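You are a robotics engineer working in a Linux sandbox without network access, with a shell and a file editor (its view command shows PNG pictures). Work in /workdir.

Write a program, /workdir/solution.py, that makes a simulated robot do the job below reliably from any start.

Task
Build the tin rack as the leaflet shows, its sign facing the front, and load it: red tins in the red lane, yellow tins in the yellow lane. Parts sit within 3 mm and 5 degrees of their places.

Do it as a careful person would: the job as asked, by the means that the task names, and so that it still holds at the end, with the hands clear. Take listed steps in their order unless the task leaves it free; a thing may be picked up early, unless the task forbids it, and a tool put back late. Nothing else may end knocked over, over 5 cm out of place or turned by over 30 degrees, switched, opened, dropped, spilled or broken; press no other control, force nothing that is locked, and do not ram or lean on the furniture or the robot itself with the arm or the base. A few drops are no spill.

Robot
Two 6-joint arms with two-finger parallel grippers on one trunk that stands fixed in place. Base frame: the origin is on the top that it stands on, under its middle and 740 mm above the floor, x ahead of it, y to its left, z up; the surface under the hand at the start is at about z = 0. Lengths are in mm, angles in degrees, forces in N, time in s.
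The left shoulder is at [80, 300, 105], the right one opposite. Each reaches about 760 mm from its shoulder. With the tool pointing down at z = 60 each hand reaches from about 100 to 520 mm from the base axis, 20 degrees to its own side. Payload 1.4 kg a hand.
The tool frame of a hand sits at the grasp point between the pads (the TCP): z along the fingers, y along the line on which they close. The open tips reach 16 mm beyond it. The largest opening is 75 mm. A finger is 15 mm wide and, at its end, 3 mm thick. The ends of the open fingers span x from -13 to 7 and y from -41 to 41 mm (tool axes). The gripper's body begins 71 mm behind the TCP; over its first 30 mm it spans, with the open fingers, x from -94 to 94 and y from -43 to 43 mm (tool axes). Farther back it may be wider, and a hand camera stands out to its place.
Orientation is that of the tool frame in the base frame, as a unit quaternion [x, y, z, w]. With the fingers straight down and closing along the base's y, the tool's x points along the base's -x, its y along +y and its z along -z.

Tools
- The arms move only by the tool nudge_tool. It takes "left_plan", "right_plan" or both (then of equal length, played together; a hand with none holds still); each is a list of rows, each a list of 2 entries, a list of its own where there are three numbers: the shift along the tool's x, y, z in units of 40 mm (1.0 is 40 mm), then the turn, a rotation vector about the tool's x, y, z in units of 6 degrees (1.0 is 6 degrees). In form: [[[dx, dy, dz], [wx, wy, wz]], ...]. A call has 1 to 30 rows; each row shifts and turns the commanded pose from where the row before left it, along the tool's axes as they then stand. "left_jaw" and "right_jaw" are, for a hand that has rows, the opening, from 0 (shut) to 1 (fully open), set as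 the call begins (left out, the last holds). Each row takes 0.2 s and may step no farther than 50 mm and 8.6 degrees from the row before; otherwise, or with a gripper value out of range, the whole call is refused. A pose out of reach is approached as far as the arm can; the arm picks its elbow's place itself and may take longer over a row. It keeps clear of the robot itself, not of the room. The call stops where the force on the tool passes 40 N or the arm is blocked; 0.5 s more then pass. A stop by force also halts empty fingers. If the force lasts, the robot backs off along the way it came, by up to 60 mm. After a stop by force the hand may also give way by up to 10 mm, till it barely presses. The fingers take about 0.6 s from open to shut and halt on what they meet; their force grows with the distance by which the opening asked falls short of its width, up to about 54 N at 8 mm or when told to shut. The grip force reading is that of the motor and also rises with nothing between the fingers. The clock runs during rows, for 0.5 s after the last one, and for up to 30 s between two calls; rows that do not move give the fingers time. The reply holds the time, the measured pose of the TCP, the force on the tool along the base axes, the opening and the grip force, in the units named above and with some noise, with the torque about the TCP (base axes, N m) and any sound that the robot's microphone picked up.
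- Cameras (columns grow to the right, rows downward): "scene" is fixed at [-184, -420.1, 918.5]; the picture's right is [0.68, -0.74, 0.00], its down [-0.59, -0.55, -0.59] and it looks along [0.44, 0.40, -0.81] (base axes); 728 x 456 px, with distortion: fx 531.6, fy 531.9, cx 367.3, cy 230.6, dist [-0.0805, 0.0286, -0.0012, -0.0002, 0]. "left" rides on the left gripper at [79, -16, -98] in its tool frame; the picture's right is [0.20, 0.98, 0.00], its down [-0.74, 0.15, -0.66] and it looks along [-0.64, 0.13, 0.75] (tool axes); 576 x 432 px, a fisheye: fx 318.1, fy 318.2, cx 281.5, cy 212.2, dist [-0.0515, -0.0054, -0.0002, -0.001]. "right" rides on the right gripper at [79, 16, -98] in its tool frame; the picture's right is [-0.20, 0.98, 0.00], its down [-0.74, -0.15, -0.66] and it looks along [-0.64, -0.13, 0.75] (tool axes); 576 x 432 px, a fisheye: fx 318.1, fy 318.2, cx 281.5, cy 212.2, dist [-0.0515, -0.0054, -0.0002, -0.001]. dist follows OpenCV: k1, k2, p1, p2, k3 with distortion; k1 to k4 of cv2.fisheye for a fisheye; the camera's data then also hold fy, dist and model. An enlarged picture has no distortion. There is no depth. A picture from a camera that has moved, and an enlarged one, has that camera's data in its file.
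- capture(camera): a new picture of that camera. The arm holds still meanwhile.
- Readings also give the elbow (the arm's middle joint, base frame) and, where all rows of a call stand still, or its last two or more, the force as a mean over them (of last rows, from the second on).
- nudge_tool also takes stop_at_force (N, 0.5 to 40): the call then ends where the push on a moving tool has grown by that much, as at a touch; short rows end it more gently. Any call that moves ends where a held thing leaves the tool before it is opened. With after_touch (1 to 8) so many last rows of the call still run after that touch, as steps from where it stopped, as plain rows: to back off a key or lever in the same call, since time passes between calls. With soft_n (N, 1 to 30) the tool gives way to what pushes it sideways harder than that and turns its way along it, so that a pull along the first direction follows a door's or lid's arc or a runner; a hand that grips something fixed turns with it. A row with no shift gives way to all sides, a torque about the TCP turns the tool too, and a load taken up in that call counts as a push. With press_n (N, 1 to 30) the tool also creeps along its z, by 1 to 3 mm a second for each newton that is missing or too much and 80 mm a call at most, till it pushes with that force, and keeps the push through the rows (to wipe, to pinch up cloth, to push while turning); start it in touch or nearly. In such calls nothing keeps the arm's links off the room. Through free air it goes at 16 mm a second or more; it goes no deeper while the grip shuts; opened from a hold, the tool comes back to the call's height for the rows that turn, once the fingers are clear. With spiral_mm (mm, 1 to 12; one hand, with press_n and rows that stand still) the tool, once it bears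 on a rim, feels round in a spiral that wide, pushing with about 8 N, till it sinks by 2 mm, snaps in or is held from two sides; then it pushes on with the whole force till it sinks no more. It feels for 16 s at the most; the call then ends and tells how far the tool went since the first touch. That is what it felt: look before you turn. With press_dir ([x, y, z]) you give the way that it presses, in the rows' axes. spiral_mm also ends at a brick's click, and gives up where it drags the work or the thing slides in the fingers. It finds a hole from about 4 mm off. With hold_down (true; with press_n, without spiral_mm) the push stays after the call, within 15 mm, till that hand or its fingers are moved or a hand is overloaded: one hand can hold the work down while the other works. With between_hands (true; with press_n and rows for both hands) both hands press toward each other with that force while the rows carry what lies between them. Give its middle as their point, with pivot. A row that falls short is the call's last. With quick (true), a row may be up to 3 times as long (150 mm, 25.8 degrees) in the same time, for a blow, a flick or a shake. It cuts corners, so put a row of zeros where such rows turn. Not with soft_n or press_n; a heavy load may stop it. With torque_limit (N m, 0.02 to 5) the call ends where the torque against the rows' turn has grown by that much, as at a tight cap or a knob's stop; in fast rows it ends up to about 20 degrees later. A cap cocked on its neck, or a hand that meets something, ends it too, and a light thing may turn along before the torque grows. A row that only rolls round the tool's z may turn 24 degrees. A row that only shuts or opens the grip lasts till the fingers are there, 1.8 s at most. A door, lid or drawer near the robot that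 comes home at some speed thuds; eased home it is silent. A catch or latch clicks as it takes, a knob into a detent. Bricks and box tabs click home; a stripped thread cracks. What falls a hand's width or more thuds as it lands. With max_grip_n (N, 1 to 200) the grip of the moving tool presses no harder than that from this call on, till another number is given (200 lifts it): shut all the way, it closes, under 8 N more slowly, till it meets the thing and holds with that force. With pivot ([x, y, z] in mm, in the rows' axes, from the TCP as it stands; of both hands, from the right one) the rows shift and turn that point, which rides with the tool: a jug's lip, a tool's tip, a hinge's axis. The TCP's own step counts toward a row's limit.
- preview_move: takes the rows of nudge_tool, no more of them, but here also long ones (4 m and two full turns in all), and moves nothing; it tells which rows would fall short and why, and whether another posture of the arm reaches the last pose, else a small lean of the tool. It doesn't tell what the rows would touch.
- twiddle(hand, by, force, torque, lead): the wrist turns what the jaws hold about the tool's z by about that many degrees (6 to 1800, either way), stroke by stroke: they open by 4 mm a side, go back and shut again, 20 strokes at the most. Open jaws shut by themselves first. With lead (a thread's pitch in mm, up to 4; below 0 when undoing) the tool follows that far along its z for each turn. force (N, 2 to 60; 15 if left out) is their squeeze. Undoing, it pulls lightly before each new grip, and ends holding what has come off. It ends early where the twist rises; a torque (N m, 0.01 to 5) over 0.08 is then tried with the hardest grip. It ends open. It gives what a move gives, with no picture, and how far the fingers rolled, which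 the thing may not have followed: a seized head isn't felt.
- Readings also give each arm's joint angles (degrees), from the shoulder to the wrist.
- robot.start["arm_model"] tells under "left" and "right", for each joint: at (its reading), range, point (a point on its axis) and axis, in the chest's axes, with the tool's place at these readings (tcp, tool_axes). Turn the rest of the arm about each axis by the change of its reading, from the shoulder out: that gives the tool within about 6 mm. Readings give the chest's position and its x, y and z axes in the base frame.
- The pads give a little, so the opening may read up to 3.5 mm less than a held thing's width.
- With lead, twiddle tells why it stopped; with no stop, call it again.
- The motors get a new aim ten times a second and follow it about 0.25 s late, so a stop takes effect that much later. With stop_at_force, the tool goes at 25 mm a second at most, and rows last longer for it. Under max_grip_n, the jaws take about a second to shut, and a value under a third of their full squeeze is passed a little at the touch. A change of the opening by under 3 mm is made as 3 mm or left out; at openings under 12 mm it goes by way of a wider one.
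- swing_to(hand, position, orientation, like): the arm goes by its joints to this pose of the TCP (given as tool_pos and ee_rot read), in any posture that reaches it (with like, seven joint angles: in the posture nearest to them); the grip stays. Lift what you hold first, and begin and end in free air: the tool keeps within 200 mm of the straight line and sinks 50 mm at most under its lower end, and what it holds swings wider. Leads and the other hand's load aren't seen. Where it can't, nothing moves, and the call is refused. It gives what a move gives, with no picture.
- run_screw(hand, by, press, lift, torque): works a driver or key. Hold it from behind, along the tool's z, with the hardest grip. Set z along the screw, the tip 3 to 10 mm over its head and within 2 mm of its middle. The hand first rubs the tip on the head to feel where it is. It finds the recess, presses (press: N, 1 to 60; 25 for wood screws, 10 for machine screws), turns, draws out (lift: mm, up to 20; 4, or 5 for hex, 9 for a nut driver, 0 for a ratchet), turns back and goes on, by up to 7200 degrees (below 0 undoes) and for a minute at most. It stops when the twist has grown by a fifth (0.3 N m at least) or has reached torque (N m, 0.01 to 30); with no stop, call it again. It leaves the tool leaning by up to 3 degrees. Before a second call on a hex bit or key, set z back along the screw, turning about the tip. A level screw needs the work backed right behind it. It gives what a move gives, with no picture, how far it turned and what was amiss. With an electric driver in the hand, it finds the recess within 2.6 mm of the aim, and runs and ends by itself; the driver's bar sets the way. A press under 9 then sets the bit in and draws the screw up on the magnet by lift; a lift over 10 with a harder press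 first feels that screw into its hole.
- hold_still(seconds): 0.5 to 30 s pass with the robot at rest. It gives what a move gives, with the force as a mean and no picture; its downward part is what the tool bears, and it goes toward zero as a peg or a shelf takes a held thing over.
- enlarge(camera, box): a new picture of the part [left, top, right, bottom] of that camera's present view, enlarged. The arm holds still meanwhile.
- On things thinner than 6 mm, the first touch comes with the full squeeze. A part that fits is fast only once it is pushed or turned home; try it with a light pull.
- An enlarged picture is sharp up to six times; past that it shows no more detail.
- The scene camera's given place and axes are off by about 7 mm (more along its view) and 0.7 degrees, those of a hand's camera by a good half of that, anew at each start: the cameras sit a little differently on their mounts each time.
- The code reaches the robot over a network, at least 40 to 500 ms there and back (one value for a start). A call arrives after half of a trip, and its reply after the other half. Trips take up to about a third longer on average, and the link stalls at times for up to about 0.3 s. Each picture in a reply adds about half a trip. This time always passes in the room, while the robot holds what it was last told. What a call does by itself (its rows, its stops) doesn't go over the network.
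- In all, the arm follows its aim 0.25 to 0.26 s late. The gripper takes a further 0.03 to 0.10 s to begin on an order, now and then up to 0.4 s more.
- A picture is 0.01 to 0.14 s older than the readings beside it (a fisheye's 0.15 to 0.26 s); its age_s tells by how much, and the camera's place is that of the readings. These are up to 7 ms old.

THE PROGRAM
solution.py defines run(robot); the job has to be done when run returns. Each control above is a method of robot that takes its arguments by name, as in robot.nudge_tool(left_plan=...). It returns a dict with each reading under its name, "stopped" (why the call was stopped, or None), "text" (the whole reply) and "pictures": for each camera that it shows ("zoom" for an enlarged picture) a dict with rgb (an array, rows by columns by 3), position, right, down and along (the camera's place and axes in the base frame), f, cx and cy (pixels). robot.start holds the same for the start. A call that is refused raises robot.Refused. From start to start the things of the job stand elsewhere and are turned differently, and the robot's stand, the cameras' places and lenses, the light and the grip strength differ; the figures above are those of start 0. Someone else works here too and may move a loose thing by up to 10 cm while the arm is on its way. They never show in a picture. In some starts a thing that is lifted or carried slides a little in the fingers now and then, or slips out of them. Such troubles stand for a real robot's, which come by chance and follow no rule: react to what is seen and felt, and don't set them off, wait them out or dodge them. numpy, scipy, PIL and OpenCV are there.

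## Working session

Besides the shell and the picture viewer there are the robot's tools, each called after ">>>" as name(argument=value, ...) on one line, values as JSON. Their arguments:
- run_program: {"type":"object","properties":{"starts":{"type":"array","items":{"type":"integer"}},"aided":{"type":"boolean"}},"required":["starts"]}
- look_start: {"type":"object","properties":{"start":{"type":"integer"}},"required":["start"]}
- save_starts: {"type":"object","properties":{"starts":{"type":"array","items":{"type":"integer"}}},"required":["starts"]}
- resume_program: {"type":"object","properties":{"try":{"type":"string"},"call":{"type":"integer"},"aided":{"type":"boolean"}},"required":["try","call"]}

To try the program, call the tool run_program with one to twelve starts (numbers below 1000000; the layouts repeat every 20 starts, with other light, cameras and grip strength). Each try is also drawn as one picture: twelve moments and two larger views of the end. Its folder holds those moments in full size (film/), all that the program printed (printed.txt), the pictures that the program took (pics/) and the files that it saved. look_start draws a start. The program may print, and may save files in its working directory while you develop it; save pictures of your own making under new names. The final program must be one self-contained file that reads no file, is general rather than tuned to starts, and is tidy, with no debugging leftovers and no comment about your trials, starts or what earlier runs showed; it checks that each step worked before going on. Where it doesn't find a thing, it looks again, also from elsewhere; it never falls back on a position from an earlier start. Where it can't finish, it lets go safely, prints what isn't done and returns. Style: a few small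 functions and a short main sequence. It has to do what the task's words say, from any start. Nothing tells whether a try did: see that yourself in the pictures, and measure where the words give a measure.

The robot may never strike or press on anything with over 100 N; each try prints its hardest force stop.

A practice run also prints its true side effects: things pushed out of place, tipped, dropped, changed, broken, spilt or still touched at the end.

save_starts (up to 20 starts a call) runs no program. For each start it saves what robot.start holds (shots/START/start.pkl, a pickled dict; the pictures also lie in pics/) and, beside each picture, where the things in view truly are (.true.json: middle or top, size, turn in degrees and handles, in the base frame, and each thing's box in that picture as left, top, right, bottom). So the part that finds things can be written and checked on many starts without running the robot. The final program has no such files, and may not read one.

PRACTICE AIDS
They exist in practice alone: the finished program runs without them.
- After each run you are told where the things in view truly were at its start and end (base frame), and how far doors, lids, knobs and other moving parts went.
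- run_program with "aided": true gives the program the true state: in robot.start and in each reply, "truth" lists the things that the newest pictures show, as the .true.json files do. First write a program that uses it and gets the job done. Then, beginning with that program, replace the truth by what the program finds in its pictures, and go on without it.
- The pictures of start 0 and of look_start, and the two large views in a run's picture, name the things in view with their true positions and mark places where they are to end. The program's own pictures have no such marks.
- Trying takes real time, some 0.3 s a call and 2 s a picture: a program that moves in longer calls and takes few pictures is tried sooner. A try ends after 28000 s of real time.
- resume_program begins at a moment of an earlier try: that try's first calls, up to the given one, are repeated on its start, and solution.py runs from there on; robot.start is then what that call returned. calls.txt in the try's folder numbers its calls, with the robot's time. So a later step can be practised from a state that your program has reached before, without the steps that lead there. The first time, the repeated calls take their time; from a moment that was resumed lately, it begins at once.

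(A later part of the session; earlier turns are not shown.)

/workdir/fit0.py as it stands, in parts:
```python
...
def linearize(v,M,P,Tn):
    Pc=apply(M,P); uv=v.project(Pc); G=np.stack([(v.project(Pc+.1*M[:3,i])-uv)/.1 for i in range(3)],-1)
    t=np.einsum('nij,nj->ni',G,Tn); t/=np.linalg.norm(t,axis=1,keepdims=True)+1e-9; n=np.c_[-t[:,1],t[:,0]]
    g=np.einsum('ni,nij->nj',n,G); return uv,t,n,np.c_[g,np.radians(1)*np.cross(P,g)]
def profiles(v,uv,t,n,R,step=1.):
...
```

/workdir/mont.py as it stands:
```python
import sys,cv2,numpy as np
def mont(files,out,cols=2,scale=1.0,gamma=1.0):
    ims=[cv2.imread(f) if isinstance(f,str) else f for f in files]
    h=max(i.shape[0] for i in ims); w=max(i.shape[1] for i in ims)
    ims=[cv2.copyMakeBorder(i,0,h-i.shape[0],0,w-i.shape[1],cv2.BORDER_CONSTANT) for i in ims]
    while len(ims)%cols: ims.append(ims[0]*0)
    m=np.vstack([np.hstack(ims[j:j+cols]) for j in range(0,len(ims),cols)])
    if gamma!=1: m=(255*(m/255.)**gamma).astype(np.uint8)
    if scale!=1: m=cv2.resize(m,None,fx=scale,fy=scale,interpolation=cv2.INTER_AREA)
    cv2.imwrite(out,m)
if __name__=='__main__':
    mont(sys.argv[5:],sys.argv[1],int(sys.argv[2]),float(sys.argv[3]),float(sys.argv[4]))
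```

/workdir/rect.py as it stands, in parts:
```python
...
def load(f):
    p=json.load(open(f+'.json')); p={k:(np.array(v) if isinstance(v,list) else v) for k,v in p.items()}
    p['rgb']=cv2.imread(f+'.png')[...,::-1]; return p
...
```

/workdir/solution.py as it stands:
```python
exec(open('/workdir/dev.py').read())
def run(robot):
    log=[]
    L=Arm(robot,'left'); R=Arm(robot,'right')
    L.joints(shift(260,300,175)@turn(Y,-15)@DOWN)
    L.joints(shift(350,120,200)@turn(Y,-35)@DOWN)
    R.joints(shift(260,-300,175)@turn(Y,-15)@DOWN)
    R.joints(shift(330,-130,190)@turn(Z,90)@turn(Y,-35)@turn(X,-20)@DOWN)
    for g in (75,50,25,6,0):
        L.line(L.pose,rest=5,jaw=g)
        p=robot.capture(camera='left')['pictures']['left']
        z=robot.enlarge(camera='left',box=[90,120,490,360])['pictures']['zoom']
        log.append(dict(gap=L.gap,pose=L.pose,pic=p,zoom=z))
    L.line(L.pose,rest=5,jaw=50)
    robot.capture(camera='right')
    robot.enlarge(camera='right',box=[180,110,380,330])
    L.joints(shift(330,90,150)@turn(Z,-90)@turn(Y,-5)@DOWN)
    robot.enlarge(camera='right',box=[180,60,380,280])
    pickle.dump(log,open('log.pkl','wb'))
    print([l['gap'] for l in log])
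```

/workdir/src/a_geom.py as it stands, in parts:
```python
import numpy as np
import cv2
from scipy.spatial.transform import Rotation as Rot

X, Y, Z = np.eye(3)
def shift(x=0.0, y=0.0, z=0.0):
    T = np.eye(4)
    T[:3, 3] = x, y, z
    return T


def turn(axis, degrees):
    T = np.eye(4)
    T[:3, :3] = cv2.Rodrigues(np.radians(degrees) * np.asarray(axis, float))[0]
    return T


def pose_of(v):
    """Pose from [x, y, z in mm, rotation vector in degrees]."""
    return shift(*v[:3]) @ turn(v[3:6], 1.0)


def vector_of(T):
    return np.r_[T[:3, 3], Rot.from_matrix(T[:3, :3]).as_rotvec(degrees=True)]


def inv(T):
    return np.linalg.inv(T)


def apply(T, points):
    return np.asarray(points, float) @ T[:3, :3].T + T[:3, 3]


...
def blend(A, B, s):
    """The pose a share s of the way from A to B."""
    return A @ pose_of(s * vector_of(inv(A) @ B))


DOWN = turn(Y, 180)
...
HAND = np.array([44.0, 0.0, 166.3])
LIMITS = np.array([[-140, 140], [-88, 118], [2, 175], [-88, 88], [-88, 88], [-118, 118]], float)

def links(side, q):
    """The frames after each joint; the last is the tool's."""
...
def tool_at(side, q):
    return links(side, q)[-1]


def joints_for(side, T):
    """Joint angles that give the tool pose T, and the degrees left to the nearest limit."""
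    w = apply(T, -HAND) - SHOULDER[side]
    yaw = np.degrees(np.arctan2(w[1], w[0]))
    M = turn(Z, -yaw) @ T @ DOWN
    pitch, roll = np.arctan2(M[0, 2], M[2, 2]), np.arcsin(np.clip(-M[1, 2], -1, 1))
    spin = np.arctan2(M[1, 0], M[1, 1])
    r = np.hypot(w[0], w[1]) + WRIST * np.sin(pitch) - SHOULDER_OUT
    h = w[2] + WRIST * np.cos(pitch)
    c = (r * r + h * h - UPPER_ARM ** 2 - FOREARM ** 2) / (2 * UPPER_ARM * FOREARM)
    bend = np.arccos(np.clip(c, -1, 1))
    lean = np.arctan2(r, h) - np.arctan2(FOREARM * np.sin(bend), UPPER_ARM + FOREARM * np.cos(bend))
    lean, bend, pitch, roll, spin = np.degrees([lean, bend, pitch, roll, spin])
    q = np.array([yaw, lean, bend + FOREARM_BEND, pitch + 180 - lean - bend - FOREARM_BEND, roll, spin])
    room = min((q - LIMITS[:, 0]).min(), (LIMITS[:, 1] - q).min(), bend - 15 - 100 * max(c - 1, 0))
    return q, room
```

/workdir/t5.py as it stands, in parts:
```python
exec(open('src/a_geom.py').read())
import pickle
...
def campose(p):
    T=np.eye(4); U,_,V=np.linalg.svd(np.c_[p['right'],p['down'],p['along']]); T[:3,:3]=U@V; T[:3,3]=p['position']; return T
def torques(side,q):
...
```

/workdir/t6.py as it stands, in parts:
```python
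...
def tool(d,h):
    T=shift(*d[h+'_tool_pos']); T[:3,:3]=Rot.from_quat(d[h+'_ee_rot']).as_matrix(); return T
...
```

```bash
cd /workdir
cat > src/b_shapes.py <<'E'


# ---------------------------------------------------------------- shapes of the parts

def hull(points):
    """The bounding planes (outward normal, offset) of the convex solid round the points."""
    return np.unique(ConvexHull(points).equations.round(5), axis=0)


def corners(xs, ys, zs):
    return np.array([(x, y, z) for x in xs for y in ys for z in zs], float)


def dots(a, b, step):
    n = max(1, int(np.linalg.norm(np.subtract(b, a)) / step))
    return a + (np.arange(n)[:, None] + 0.5) / n * np.subtract(b, a)


class Shape:
    """A thing in its own frame: x along its length, z up.

    edges: rows of point, direction and the normals of the two faces that meet there, each as long
    as its face is wide. solids: convex pieces. rim: points for keeping clear. skin: points in its colour.
    """

    def __init__(self, name, colour=None):
        self.name, self.colour = name, colour
        self.edges, self.solids, self.rim, self.skin = np.zeros((0, 12)), [], np.zeros((0, 3)), np.zeros((0, 3))

    def edge(self, a, b, face, other, step=3.0):
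        along = np.subtract(b, a) / np.linalg.norm(np.subtract(b, a))
        self.edges = np.vstack([self.edges] + [np.r_[p, along, face, other] for p in dots(a, b, step)])

    def outline(self, x0, x1, y0, y1, z):
        ring = [(x0, y0, z), (x1, y0, z), (x1, y1, z), (x0, y1, z)]
        for a, b in zip(ring, ring[1:] + ring[:1]):
            self.edge(a, b, 99 * Z, 99 * Z, 4.0)

    def solid(self, points):
        self.solids.append(hull(points))
        self.rim = np.vstack([self.rim, points])
        return self


def prism(name, colour, profile, thickness, pieces):
    """A board cut to an anticlockwise profile in x and z; pieces are convex parts of that profile."""
    shape, half = Shape(name, colour), thickness / 2 * Y
    ring = np.array([(x, 0, z) for x, z in profile], float)
    sides = np.roll(ring, -1, 0) - ring
    faces = np.cross(Y, sides) * -1
    for i, (a, side, face) in enumerate(zip(ring, sides, faces)):
        if np.linalg.norm(side) > 5:
            for s in (-1, 1):
                shape.edge(a + s * half, a + side + s * half, 25 * s * Y, face * thickness / np.linalg.norm(face))
        if np.cross(sides[i - 1], side)[1] < -0.5 * np.linalg.norm(side) * np.linalg.norm(sides[i - 1]):
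            shape.edge(a - 0.8 * half, a + 0.8 * half, faces[i - 1], face, 2.0)
        shape.rim = np.vstack([shape.rim, dots(a - half, a + side - half, 20), dots(a + half, a + side + half, 20)])
    for piece in pieces:
        shape.solid([(x, y, z) for x, z in piece for y in (-half[1], half[1])])
    return shape


def notch(x, mouth, depth):
    """A notch with a lead-in, run through from +x to -x when it is cut downward (depth below 0)."""
    s = -np.sign(depth)
    side = [(5.2, mouth), (3.4, mouth - s * 4), (3.4, mouth + depth)]
    return [(x + s * w, z) for w, z in side] + [(x - s * w, z) for w, z in side[::-1]]


def box2(x0, x1, z0, z1):
    return [(x0, z0), (x1, z0), (x1, z1), (x0, z1)]


def base_shape():
    shape = Shape("base", "blue").solid(corners((-100, 100), (-122, 122), (0, TOP)))
    shape.outline(-100, 100, -122.2, 122, TOP)
    shape.outline(-70.6, 70.6, SIGN_Y - 1.8, SIGN_Y + 1.8, TOP)
    for x in (-PITCH, 0, PITCH):
        shape.outline(x - 3.4, x + 3.4, WALL_Y - 85.9, WALL_Y + 85.9, TOP)
    for x in (-PITCH / 2, PITCH / 2):
        shape.outline(x - 17.7, x + 17.7, RAMP_Y - 76.7, RAMP_Y + 76.7, TOP)
        shape.outline(x - 30.2, x + 30.2, -102.9, -76.5, TOP)
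    shape.skin = corners((-92, -68, -12, 12, 68, 92), range(-60, 120, 25), [TOP])
    return shape


def wall_shape():
    profile = ([(-85, 0), (85, 0), (85, 8), (105, 8), (105, HIGH)] + notch(NOTCH, HIGH, -12) + [(KINK, HIGH), (-KINK, LOW)]
               + notch(-NOTCH, LOW, -12) + [(-105, LOW), (-105, 8), (-85, 8)])
    pieces = [box2(-85, 85, 0, 9), box2(-105, 105, 8, LOW), [(-KINK, LOW), (105, LOW - 1), (105, HIGH), (KINK, HIGH)]]
    shape = prism("wall", "wood", profile, 6, pieces)
    shape.skin = np.vstack([corners(range(-80, 81, 20), (-3, 3), (35, 48)), dots((-KINK, 0, LOW), (KINK, 0, HIGH), 10)])
    return shape


def bar_shape():
    notches = [point for x in (-PITCH, 0, PITCH) for point in notch(x, 0, 16)]
    shape = prism("cross bar", "green", [(-98, 0)] + notches + [(98, 0), (98, 36), (-98, 36)], 6, [box2(-98, 98, 0, 36)])
    shape.skin = np.vstack([corners(range(-90, 91, 20), (-3, 3), [28]), dots((-95, 0, 36), (95, 0, 36), 10)])
    return shape


def sign_shape():
    shape = prism("sign", "cream", box2(-70, 70, 0, 36), 3, [box2(-70, 70, 0, 36)])
    shape.skin = np.vstack([corners(range(-60, 61, 10), [-1.5], [32]), dots((-68, 0, 36), (68, 0, 36), 8)])
    return shape


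def ramp_shape():
    profile = [(-76, 0), (76, 0), (76, RAMP_HIGH), (-76, RAMP_LOW)]
    shape = prism("ramp", "brown", profile, 34, [profile])
    shape.skin = np.vstack([dots((-72, y, RAMP_LOW + 0.7), (72, y, RAMP_HIGH - 0.6), 10) for y in (-11, 0, 11)])
    return shape


def tin_shape(colour):
    """A tin about its middle; its edges are those of the paper label."""
    shape = Shape(colour + " tin", colour)
    out = [np.array([0, np.cos(a), np.sin(a)]) for a in np.radians(np.arange(0, 360, 7.5))]
    for before, n, after in zip(np.roll(out, 1, 0), out, np.roll(out, -1, 0)):
        shape.edge(LABEL_R * n - LABEL * X, LABEL_R * n + LABEL * X, (before + n) / 99, (n + after) / 99)
        for s in (-1, 1):
            shape.edge(LABEL_R * n + s * LABEL * X, LABEL_R * after + s * LABEL * X, 8 * n, 8 * n)
    shape.skin = np.array([LABEL_R * n + x * X for n in out[::3] for x in (-24, -8, 8, 24)])
    return shape.solid([LABEL_R * n + x * X for n in out[::3] for x in (-35, 35)])


def hand_shape(opening):
    """The gripper in the tool frame; its edges are the fingers' outlines."""
    shape = Shape("hand")
    for s in (-1, 1):
        front = [(x, s * (opening / 2 + t), z) for x, t, z in FINGER_FRONT]
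        back = [(x, s * (opening / 2 + 0.7), z) for x, z in FINGER_BACK]
        for line in (front, back):
            for a, b in zip(line, line[1:]):
                shape.edge(a, b, 0 * Z, 0 * Z, 2.5)
        cuts = [corners((x, 7), (s * opening / 2, s * (opening / 2 + t)), [z]) for x, t, z in FINGER_CUTS]
        for a, b in zip(cuts, cuts[1:]):
            shape.solid(np.vstack([a, (a + b) / 2, b]))
    shape.solid(corners((-86, -40, 8), (-50, -25, 0, 25, 50), (-68, -110)))
    shape.rim = np.vstack([shape.rim, corners((65, 95), (-30, 0, 30), (-84, -112)), corners((-80, -8), (-35, 35), (-150, -200))])
    return shape


TOP, PITCH, WALL_Y, RAMP_Y, SIGN_Y = 21.0, 80.0, 9.5, 5.5, -111.85
LOW, HIGH, KINK, NOTCH = 59.0, 83.0, 68.0, 92.0
RAMP_LOW, RAMP_HIGH, TIN_R, LABEL_R, LABEL = 8.0, 32.0, 26.5, 26.0, 32.0
FINGER_FRONT = [(6.07, 3.56, 12), (6.32, 4.8, 4), (6.58, 6.18, -5), (6.83, 7.7, -14), (7.08, 11.25, -23),
                (7.33, 14.72, -32), (7.59, 18.21, -41), (7.84, 21.69, -50)]
FINGER_BACK = [(-9.52, 12), (-14.87, 6), (-19.75, 0), (-25.05, -8), (-30.44, -16), (-37.53, -26)]
FINGER_CUTS = [(-7, 3, 16), (-20, 5.5, 0), (-29, 7.7, -14), (-48, 18, -40), (-80, 25, -68)]
BASE, WALL, BAR, SIGN, RAMP = base_shape(), wall_shape(), bar_shape(), sign_shape(), ramp_shape()
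TINS = {colour: tin_shape(colour) for colour in ("red", "yellow")}
E
cat > src/c_vision.py <<'E'


# ---------------------------------------------------------------- pictures and edges

def sample(image, uv):
    uv = uv.astype(np.float32)
    return cv2.remap(image, uv[..., 0], uv[..., 1], cv2.INTER_LINEAR, borderMode=cv2.BORDER_REPLICATE)


class Picture:
    """A picture of a hand camera, whole (fisheye) or enlarged (no distortion)."""

    def __init__(self, data):
        self.image = cv2.GaussianBlur(data["rgb"].astype(np.float32), (0, 0), 0.7)
        self.f, self.centre = np.array([data["f"], data.get("fy", data["f"])]), np.array([data["cx"], data["cy"]])
        self.dist = data["dist"] if data.get("model") == "fisheye" else None
        self.pose = shift(*data["position"])
        self.pose[:3, :3] = Rot.from_matrix(np.c_[data["right"], data["down"], data["along"]]).as_matrix()

    def project(self, points):
        r = np.hypot(points[..., 0], points[..., 1]) + 1e-9
        a = np.minimum(np.arctan2(r, points[..., 2]), 1.4)
        radius = np.tan(a) if self.dist is None else a * np.polyval(np.r_[self.dist[::-1], 1], a * a)
        return points[..., :2] * (radius / r)[..., None] * self.f + self.centre

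    def shows(self, points):
        uv = self.project(points)
        inside = (uv > 4).all(-1) & (uv < np.array(self.image.shape[1::-1]) - 5).all(-1)
        return inside & (points[..., 2] > 0.54 * np.linalg.norm(points, axis=-1))


def hidden(points, solids):
    """Which points, in the camera's frame, lie behind one of the solids: (pose, planes, margin) each."""
    covered = np.zeros(len(points), bool)
    for T, planes, margin in solids:
        normals = planes[:, :3] @ T[:3, :3].T
        at_lens = planes[:, 3] - normals @ T[:3, 3] - margin
        slope = points @ normals.T + 1e-12
        reach = -at_lens / slope
        covered |= np.where(slope < 0, reach, 0).max(1) < np.minimum(np.where(slope > 0, reach, 1).min(1), 1)
    return covered


def seen_edges(picture, shape, M, solids):
    """The edge samples that should show when the shape has the pose M in the camera's frame."""
    edges = shape.edges
    to_lens = inv(M)[:3, 3] - edges[:, :3]
    scale = picture.f[0] / (to_lens ** 2).sum(1)
    a, b = (to_lens * edges[:, 6:9]).sum(1) * scale, (to_lens * edges[:, 9:]).sum(1) * scale
    edges = edges[((a * b <= 0) | (np.minimum(a, b) > 3)) & picture.shows(apply(M, edges[:, :3]))]
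    own = [] if shape.name == "hand" else [(M, planes, -0.4) for planes in shape.solids]
    return edges[~hidden(apply(M, edges[:, :3]), solids + own)]


def edge_profiles(picture, M, edges, reach, step):
    """Contrast across each edge sample, and how a small move of the shape shifts the sample across."""
    points = apply(M, edges[:, :3])
    uv = picture.project(points)
    G = np.stack([picture.project(points + 0.1 * M[:3, i]) - uv for i in range(3)], -1) * 10
    along = np.einsum("nij,nj->ni", G, edges[:, 3:6])
    along /= np.linalg.norm(along, axis=1, keepdims=True) + 1e-9
    across = along[:, ::-1] * [-1, 1]
    g = np.einsum("ni,nij->nj", across, G)
    offsets = np.arange(-reach - step, reach + 1.1 * step, step)
    line = uv[:, None] + offsets[:, None] * across[:, None]
    colours = sum(sample(picture.image, line + a * along[:, None]) for a in (-1.5, 0, 1.5)) / 3
    contrast = np.linalg.norm(colours[:, 2:] - colours[:, :-2], axis=2) / (2 * step)
    return offsets[1:-1], contrast, np.c_[g, np.radians(np.cross(edges[:, :3], g))]


def search_pose(picture, shape, guess, cov, solids, rng):
    """The pose with the most contrast along the shape's edges, among ever closer random draws."""
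    M, root, W = guess, np.linalg.cholesky(cov), inv(cov)
    for _ in range(6):
        edges = seen_edges(picture, shape, M, solids)
        edges = edges[::len(edges) // 250 + 1]
        if len(edges) < 8:
            break
        _, contrast, J = edge_profiles(picture, M, edges, 60, 1.0)
        spread = np.sqrt(((J @ root) ** 2).sum(1).mean())
        if spread < 0.5:
            break
        blur = np.clip(spread / 4, 0.7, 4)
        gain = cv2.GaussianBlur(contrast / (contrast + 8), (1, 2 * int(3 * blur) + 1)[::-1], blur)
        gain -= cv2.blur(gain, (2 * int(4 * blur) + 5, 1))
        draws = np.vstack([np.zeros(6), rng.standard_normal((3000, 6)) @ root.T])
        score = gain[np.arange(len(J)), np.clip(np.rint(draws @ J.T).astype(int) + 60, 0, 120)].mean(1)
        total = draws + vector_of(inv(guess) @ M)
        M = M @ pose_of(draws[np.argmax(score - 0.002 / blur * ((total @ W) * total).sum(1))])
        root = root @ np.linalg.cholesky(inv(np.eye(6) + root.T @ J.T @ J @ root / len(J) / (0.3 * spread) ** 2))
    return M


Fit = namedtuple("Fit", "pose information gradient share count")


def refine_pose(picture, shape, M, guess, cov, solids):
    """Robust least squares from the shape's edges to the nearest edges of the picture."""
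    W = inv(cov)
    for reach in (4, 3, 2, 2):
        edges = seen_edges(picture, shape, M, solids)
        if len(edges) < 8:
            return Fit(guess, np.zeros((6, 6)), np.zeros(6), 0.0, len(edges))
        offsets, contrast, J = edge_profiles(picture, M, edges, reach + 1, 0.5)
        inner = contrast[:, 1:-1]
        peaks = inner * (inner >= contrast[:, :-2]) * (inner >= contrast[:, 2:])
        k = (peaks * np.exp(-0.5 * (offsets[1:-1] / reach) ** 2)).argmax(1) + 1
        a, b, c = (contrast[np.arange(len(k)), k + i] for i in (-1, 0, 1))
        found = offsets[k] + np.clip(0.25 * (a - c) / np.minimum(a - 2 * b + c, -1e-6), -0.5, 0.5)
        strength = b / (b + 8) * (peaks.max(1) > 2.5)
        step, start = np.zeros(6), vector_of(inv(guess) @ M)
        for _ in range(6):
            w = strength / (1 + ((found - J @ step) / (0.25 * reach + 0.1)) ** 2) ** 2 / EDGE_NOISE ** 2
            H = J.T @ (J * w[:, None])
            step = np.linalg.solve(H + W, J.T @ (w * found) - W @ start)
        M = M @ pose_of(step)
    error = found - J @ step
    return Fit(M, H, J.T @ (w * error), np.mean((abs(error) < 1) & (strength > 0)), len(edges))


def fit_shape(picture, shape, guess, cov, solids):
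    rng, fits = np.random.default_rng(0), [refine_pose(picture, shape, guess, guess, cov, solids)]
    while len(fits) < 2 or len(fits) < 6 and max(fit.share for fit in fits) < 0.9:
        fits.append(refine_pose(picture, shape, search_pose(picture, shape, guess, cov, solids, rng), guess, cov, solids))
    most = max(fit.count for fit in fits)
    return max(fits, key=lambda fit: fit.share * (fit.count / max(most, 1)) ** 0.3)


EDGE_NOISE = 0.8
E
cat > src/d_world.py <<'E'


# ---------------------------------------------------------------- what is known of arms and parts

class World:
    """One Kalman filter over the arms' errors and the poses of the parts."""

    def __init__(self, robot):
        self.robot, self.x, self.P, self.parts = robot, np.zeros(0), np.zeros((0, 0)), []
        self.left, self.right = Arm(self, "left"), Arm(self, "right")
        self.arms = (self.left, self.right)

    def unknowns(self, sigmas):
        index = len(self.x) + np.arange(len(sigmas))
        self.x, self.P = np.r_[self.x, np.zeros(len(sigmas))], block_diag(self.P, np.diag(np.square(sigmas)))
        return index

    def forget(self, index, keep, sigmas):
        """Keep only a share of what is known of some unknowns, and add new doubt."""
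        keep = np.broadcast_to(keep, len(index))
        self.x[index] *= keep
        self.P[index] *= keep[:, None]
        self.P[:, index] *= keep
        self.P[index, index] += np.square(sigmas)

    def linearise(self, relation, index, x):
        M = relation(x)
        J = np.zeros((6, len(x)))
        for i in index:
            J[:, i] = vector_of(inv(M) @ relation(x + 0.01 * (np.arange(len(x)) == i))) * 100
        return M, J

    def relation(self, eye, thing):
        return (lambda x: inv(eye.camera(x)) @ thing.pose(x)), np.unique(np.r_[eye.chain(), eye.mount_error, thing.chain()])

    def expect(self, eye, thing):
        """The pose of a thing in a hand camera's frame, and its covariance."""
        M, J = self.linearise(*self.relation(eye, thing), self.x)
        return M, J @ self.P @ J.T + 1e-4 * np.eye(6)

    def learn(self, eye, thing, fit):
        damp = inv(np.eye(6) + fit.information @ FIT_FLOOR)
        H, g, x = damp @ fit.information, damp @ fit.gradient, self.x
        for _ in range(3):
            M, J = self.linearise(*self.relation(eye, thing), x)
            K = self.P @ J.T @ inv(np.eye(6) + H @ J @ self.P @ J.T)
            x = self.x + K @ (g - H @ (vector_of(inv(fit.pose) @ M) - J @ (x - self.x)))
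        P = self.P - K @ H @ J @ self.P
        self.x, self.P = x, (P + P.T) / 2

    def blockers(self, eye, thing):
        """The solids that may hide a thing from a camera, in that camera's frame."""
        to_camera = inv(eye.camera())
        others = [other for other in self.parts + list(self.arms) if other is not thing and other.known]
        margins = [1.5 if other in self.arms else 0.0 if other.shape is BASE else 0.8 for other in others]
        poses = [to_camera @ other.pose() for other in others]
        return [(T, planes, m) for other, T, m in zip(others, poses, margins) for planes in other.shape.solids]

    def measure(self, eye, picture, thing):
        return fit_shape(picture, thing.shape, *self.expect(eye, thing), self.blockers(eye, thing))

    def see(self, eye, picture, thing, least=0.6):
        """Fit a thing in a picture and learn from it if enough of its edges are there."""
        fit = self.measure(eye, picture, thing)
        good = fit.share >= least and fit.count >= 20
        if good:
            self.learn(eye, thing, fit)
        return good


FIT_FLOOR = np.diag([0.1, 0.1, 0.1, 0.04, 0.04, 0.04]) ** 2


class Part:
    """A thing of the job. Its pose is kept relative to what carries it: the table, the base or a hand."""

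    def __init__(self, world, shape):
        self.world, self.shape, self.known, self.parent, self.anchor = world, shape, False, None, np.eye(4)
        self.error = world.unknowns(np.ones(6))
        world.parts.append(self)

    def chain(self):
        return np.r_[self.error, self.parent.chain()] if self.parent else self.error

    def pose(self, x=None):
        x = self.world.x if x is None else x
        return (self.parent.pose(x) if self.parent else np.eye(4)) @ self.anchor @ pose_of(x[self.error])

    def put(self, T, sigmas, parent=None):
        """Start afresh from the pose T in the robot's frame."""
        self.known, self.parent, self.anchor = True, parent, inv(parent.pose()) @ T if parent else T
        self.world.forget(self.error, 0, sigmas)

    def doubt(self, sigmas):
        self.world.forget(self.error, 1, sigmas)
E
cat > src/e_arm.py <<'E'


class Arm:
    """An arm with its gripper and camera. Poses are true ones: the joints' errors are allowed for."""
    known = True

    def __init__(self, world, side):
        self.world, self.side, self.opening, self.q, self.held = world, side, None, None, None
        self.offset = world.unknowns([1.5, 1.5, 1.5, 1.5, 1.5, 3.5])
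        self.play = world.unknowns(PLAY)
        self.mount_error = world.unknowns([2.5, 2.5, 4.5, 0.3, 0.3, 0.3])
        self.note(world.robot.start)
        self.mount = inv(tool_at(side, self.q)) @ Picture(world.robot.start["pictures"][side]).pose

    def note(self, reply):
        T = shift(*reply[self.side + "_tool_pos"])
        T[:3, :3] = Rot.from_quat(reply[self.side + "_ee_rot"]).as_matrix()
        self.moved_to(T)
        self.force = np.array(reply.get(self.side + "_mean force", reply[self.side + "_wrist_force"]))
        self.opening = reply[self.side + "_finger_gap"]
        self.shape = hand_shape(self.opening)

    def moved_to(self, reading):
        q = joints_for(self.side, reading)[0]
        if self.q is not None:
            travel = abs(q - self.q)
            keep = np.exp(-travel / 15)
            self.world.forget(self.play, keep, np.hypot(PLAY * np.sqrt(1 - keep ** 2), 0.5 * np.minimum(travel, PLAY)))
        self.q = q

    def chain(self):
        return np.r_[self.offset, self.play]

    def errors(self, x=None):
        x = self.world.x if x is None else x
        return x[self.offset] + x[self.play]

    def pose(self, x=None):
        return tool_at(self.side, self.q + self.errors(x))

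    def camera(self, x=None):
        x = self.world.x if x is None else x
        return self.pose(x) @ self.mount @ pose_of(x[self.mount_error])

    def joints(self, T):
        """The readings at which the tool truly has the pose T."""
        return joints_for(self.side, T)[0] - self.errors()

    def play_rows(self, path, opening=None, **options):
        """Run through a list of joint readings, one row each. Returns why it stopped, or None."""
        poses = [tool_at(self.side, q) for q in [self.q] + list(path)]
        steps = [vector_of(inv(a) @ b) for a, b in zip(poses, poses[1:])]
        rows = [[(v[:3] / 40).tolist(), (v[3:] / 6).tolist()] for v in steps]
        if opening is not None:
            options[self.side + "_jaw"] = opening / 75
        for i in range(0, len(rows), 30):
            reply = self.world.robot.nudge_tool(**{self.side + "_plan": rows[i:i + 30]}, **options)
            for arm in self.world.arms:
                arm.note(reply)
            if reply["stopped"]:
                return reply["stopped"]

    def line(self, T, step=25.0, rest=0, **options):
        """Move the tool straight to the pose T."""
        here = self.pose()
        v = vector_of(inv(here) @ T)
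        n = int(max(np.linalg.norm(v[:3]) / step, np.linalg.norm(v[3:]) / (step / 4))) + 1
        path = [self.joints(blend(here, T, (i + 1) / n)) for i in range(n)]
        return self.play_rows(path + path[-1:] * rest, **options)

    def swing(self, route, **options):
        """Move by the joints through a list of joint readings."""
        path = [self.q]
        for q in route:
            path += stations(self.side, path[-1], q, 30)
        return self.play_rows(path[1:] + path[-1:], **options)

    def snap(self, box=None):
        robot = self.world.robot
        reply = robot.capture(camera=self.side) if box is None else robot.enlarge(camera=self.side, box=box)
        picture = Picture(reply["pictures"][self.side if box is None else "zoom"])
        self.moved_to(picture.pose @ inv(self.mount))
        return picture


PLAY = np.array([0.2, 0.25, 0.25, 0.2, 0.15, 0.2])


def stations(side, a, b, step):
    """Joint readings from a (left out) to b, no more than step mm and step / 4 degrees apart at the tool."""
    n = 1
    while True:
        path = [a + (b - a) * i / n for i in range(n + 1)]
        poses = [tool_at(side, q) for q in path]
        moves = np.array([vector_of(inv(p) @ q) for p, q in zip(poses, poses[1:])])
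        worst = max(np.linalg.norm(moves[:, :3], axis=1).max(), 4 * np.linalg.norm(moves[:, 3:], axis=1).max())
        if worst <= step:
            return path[1:]
        n = int(n * worst / step) + 1
E
python3 - <<'E'
s=open('src/a_geom.py').read()
s=s.replace("import numpy as np\nimport cv2\nfrom scipy.spatial.transform import Rotation as Rot\n","from collections import namedtuple\n\nimport cv2\nimport numpy as np\nfrom scipy.linalg import block_diag\nfrom scipy.spatial import ConvexHull\nfrom scipy.spatial.transform import Rotation as Rot\n")
s=s.replace('''    room = min((q - LIMITS[:, 0]).min(), (LIMITS[:, 1] - q).min(), bend - 15 - 100 * max(c - 1, 0))
    return q, room''','''    return q, room_of(q)


def room_of(q):
    return min((q - LIMITS[:, 0]).min(), (LIMITS[:, 1] - q).min())''').replace("[2, 175]","[28, 175]")
open('src/a_geom.py','w').write(s)
E
cat > build.py <<'E'
import sys,glob
parts=sorted(f for f in glob.glob('/workdir/src/[a-x]_*.py'))
s=''.join(open(f).read() for f in parts)
open('/workdir/core.py','w').write(s)
for extra in sys.argv[1:]: s+='\n'+open(extra).read()
open('/workdir/solution.py','w').write(s)
E
python3 build.py; cat > t7.py <<'E'
from core import *
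np.set_printoptions(precision=0,suppress=True,linewidth=160)
for s in (BASE,WALL,BAR,SIGN,RAMP,TINS['red'],hand_shape(75)): print(s.name,len(s.edges),[len(p) for p in s.solids],len(s.rim))
print(RAMP.edges[::60])
import pickle
d=pickle.load(open('shots/0/start.pkl','rb'))
class R: start=d
w=World(R)
for arm in w.arms:
  ray=arm.mount[:3,:3]@[0,-np.sin(.38),np.cos(.38)]
  for pt in ([320,50,20],[320,400,40] if arm.side=='left' else [500,-400,20],[330,-250,20],[200,-400,20]):
    if arm.side=='left' and pt[1]<0: continue
    c=[]
    for yaw in range(-180,180,15):
      for tilt in range(-40,21,10):
        for roll in range(-50,51,10):
            T=turn(Z,yaw)@turn(Y,tilt)@turn(X,roll)@DOWN; r=T[:3,:3]@ray
            T[:3,3]=pt-400*r-T[:3,:3]@arm.mount[:3,3]; q,m=joints_for(arm.side,T)
            if m>5: c.append((np.degrees(np.arccos(-r[2])).round(),yaw,tilt,roll,T[:3,3],q))
    c.sort(key=lambda x:x[0]); print(arm.side,pt,len(c),*c[0])
E
time python3 t7.py
```

```text
base 820 [6] 8
wall 396 [6, 6, 6] 98
cross bar 366 [6] 76
sign 236 [6] 40
ramp 278 [6] 40
red tin 1104 [18] 32
hand 74 [6, 6, 6, 6, 6, 6, 6, 6, 6] 146
[[-74. -17.   0.   1.   0.   0.  -0. -25.  -0.  -0.  -0.  34.]
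 [-44.  17.   0.   1.   0.   0.   0.  25.   0.  -0.  -0.  34.]
 [ 76. -17.  24.   0.   0.   1.  -0. -25.  -0. -34.  -0.  -0.]
 [-27. -17.  16.  -1.   0.  -0.  -0. -25.  -0.   5.  -0. -34.]
 [-54.  17.  12.  -1.   0.  -0.   0.  25.   0.   5.  -0. -34.]]
left [320, 50, 20] 83 24.0 60 20 -30 [225. 147. 269.] [-13. -30. 105.  79. -25.  85.]Traceback (most recent call last):
  File "/workdir/t7.py", line 20, in <module>
    c.sort(key=lambda x:x[0]); print(arm.side,pt,len(c),*c[0])
                                                         ~^^^
IndexError: list index out of range

real	0m0.730s
user	0m0.763s
sys	0m0.076s
```

```bash
cd /workdir; sed -i 's/faces = np.cross(Y, sides) \* -1/faces = np.cross(Y, sides)/' src/b_shapes.py
cat > src/f_plan.py <<'E'


# ---------------------------------------------------------------- keeping clear

class Obstacles:
    """All that an arm has to keep clear of, as convex solids in the robot's frame."""

    def __init__(self, arm, ignore=()):
        world = arm.world
        other = next(a for a in world.arms if a is not arm)
        solids = list(world.surroundings) + arm_solids(other)
        for part in world.parts:
            if part.known and part.parent is not arm and part not in ignore:
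                to_part = inv(part.pose())
                solids += [planes @ to_part for planes in part.shape.solids]
        self.arm, self.planes = arm, np.vstack(solids)
        self.starts = np.cumsum([0] + [len(planes) for planes in solids[:-1]])
        carried = [apply(inv(arm.pose()) @ part.pose(), part.shape.rim) for part in world.parts if part.parent is arm]
        self.points = np.vstack([arm.shape.rim] + carried)

    def gap(self, T, points=None):
        """The least distance to an obstacle with the tool at T; below 0 inside one."""
        points = apply(T, self.points if points is None else points)
        return np.maximum.reduceat(points @ self.planes[:, :3].T + self.planes[:, 3], self.starts, axis=1).min()

    def gap_at(self, q):
        return self.gap(tool_at(self.arm.side, q + self.arm.errors()))


def arm_solids(arm):
    cube = corners(*[(-1, 1)] * 3)
    joints = [T[:3, 3] for T in links(arm.side, arm.q)]
    bones = [hull(np.vstack([a + 45 * cube, b + 45 * cube])) for a, b in zip(joints[1:4], joints[2:5])]
    return bones + [hull(apply(arm.pose(), arm.shape.rim))]


def standing_things(base_at=None):
    """The table, the camera mast, the arms' feet and the leaflet. Till the parts are found, a slab covers them all."""
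    x, y, wide = (310, 60, 330) if base_at is None else (max(base_at[0], 310), base_at[1], 260)
    solids = [corners((-300, 900), (-900, 900), (-99, 0)), corners((-200, 35), (-60, 60), (0, 900)),
              corners((20, 105), (245, 355), (0, 150)), corners((20, 105), (-355, -245), (0, 150)),
              np.vstack([corners((x + 130, 750), (y - wide, y + wide), [0]), corners((x + 290, 750), (y - wide, y + wide), [280])])]
    if base_at is None:
        solids.append(corners((100, 700), (-600, 800), (0, 95)))
    return [hull(points) for points in solids]


def travel(arm, goal, margin=15.0, **options):
    """Go by the joints to the readings goal, raising the hand on the way as far as is needed."""
    obstacles, rng = Obstacles(arm), np.random.default_rng(1)
    ends = [(tool_at(arm.side, q)[:3, 3], obstacles.gap_at(q) - 1) for q in (arm.q, goal)]

    def shortfall(route):
        worst = 0.0
        for a, b in zip([arm.q] + route, route):
            for q in stations(arm.side, a, b, 20):
                at = tool_at(arm.side, q)[:3, 3]
                wanted = min([margin] + [gap + 0.15 * np.linalg.norm(at - end) for end, gap in ends])
                worst = max(worst, wanted - obstacles.gap_at(q))
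        return worst

    best = (shortfall([goal]), [goal])
    for size in np.linspace(3, 40, 60):
        if best[0] <= 0:
            break
        lift = size * (np.array([0, -0.7, 0, 0, 0, 0]) + rng.normal(0, [0.1, 0.3, 0.5, 0.5, 0.2, 0]))
        shares = [(0.5,), (0.0, 1.0), (0.2, 0.8)][rng.integers(3)]
        route = [np.clip(arm.q + (goal - arm.q) * s + lift, LIMITS[:, 0] + 3, LIMITS[:, 1] - 3) for s in shares] + [goal]
        best = min(best, (shortfall(route), route), key=lambda option: option[0])
    return arm.swing(best[1], **options)


def vantage(arm, point, distance, bearing=None, seed=0, margin=30.0):
    """Joint readings from which the camera has the point in the free upper half of its picture."""
    rng, obstacles, options = np.random.default_rng(seed), Obstacles(arm), []
    for _ in range(2500):
        azimuth = rng.uniform(-180, 180) if bearing is None else bearing + rng.uniform(-20, 20)
        slant, reach = rng.uniform(5, 65), distance * rng.uniform(0.6, 1.2)
        sight = shift(*point) @ turn(Z, azimuth) @ turn(Y, 180 - slant) @ turn(Z, rng.uniform(0, 180))
        T = sight @ shift(z=-reach) @ turn(X, -VIEW_ABOVE_AXIS) @ inv(arm.mount)
        q = arm.joints(T)
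        if room_of(q) > 4:
            cost = slant / 30 + 3 * abs(reach / distance - 1) + np.linalg.norm(q - arm.q) / 200 + abs(q[4]) / 100
            options.append((cost, T, q))
    options.sort(key=lambda option: option[0])
    return next((q for _, T, q in options if obstacles.gap(T) > margin), None)


VIEW_ABOVE_AXIS = 19.0
E
python3 - <<'E'
s=open('src/d_world.py').read()
s=s.replace("        self.arms = (self.left, self.right)\n","        self.arms, self.surroundings = (self.left, self.right), standing_things()\n")
open('src/d_world.py','w').write(s)
E
cat > exp_survey.py <<'E'
import pickle
def run(robot):
    w=World(robot); log=[]
    for arm in w.arms:
        arm.line(arm.pose()@shift(60,0,-35))
    for arm,pts in ((w.left,[((320,50,20),380),((320,300,40),330),((320,430,40),330)]),(w.right,[((320,50,20),380),((320,-180,30),380),((300,-400,20),380),((530,-350,20),380)])):
        for pt,d in pts:
            q=vantage(arm,pt,d)
            travel(arm,q)
            p=robot.capture(camera=arm.side)['pictures'][arm.side]
            log.append(dict(side=arm.side,pic=p))
    pickle.dump(dict(log=log,start=robot.start),open('log.pkl','wb'))
E
python3 build.py exp_survey.py; cat > t7.py <<'E'
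from core import *
np.set_printoptions(precision=0,suppress=True,linewidth=160)
import pickle,time
d=pickle.load(open('shots/0/start.pkl','rb'))
class R: start=d
w=World(R)
for arm,pts in ((w.left,[((320,50,20),380),((320,300,40),330),((320,430,40),330)]),(w.right,[((320,50,20),380),((320,-180,30),380),((300,-400,20),380),((530,-350,20),380)])):
  for pt,dd in pts:
    t=time.time();q=vantage(arm,pt,dd); arm.q=q; c=arm.camera(); print(q,arm.pose()[:3,3],c[:3,3],Picture(d['pictures']['left']).project(apply(inv(c),pt)),time.time()-t)
E
python3 t7.py
```

```text
[-37. -18.  94.  78.  -8. 108.] [241.  84. 268.] [199.  45. 382.] [282. 107.] 0.23247623443603516
[ 15. -30. 106.  84. -10.  80.] [254. 278. 232.] [237. 209. 338.] [282. 107.] 0.22567415237426758
[ 37. -19. 105.  78.  -6. 113.] [298. 408. 208.] [345. 375. 322.] [282. 107.] 0.22919344902038574
[  43.    8.   69.   84.   13. -107.] [279.   9. 270.] [246.  43. 389.] [281. 107.] 0.22603416442871094
[   7.  -28.  104.   83.   13. -102.] [ 258. -194.  249.] [ 241. -147.  366.] [282. 107.] 0.22940897941589355
[-51. -29. 111.  83.  19. -87.] [ 248. -379.  221.] [ 268. -337.  339.] [281. 107.] 0.22857952117919922
[-17.   4.  77.  75.  15. -78.] [ 425. -323.  259.] [ 395. -259.  365.] [282. 107.] 0.22910332679748535
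```

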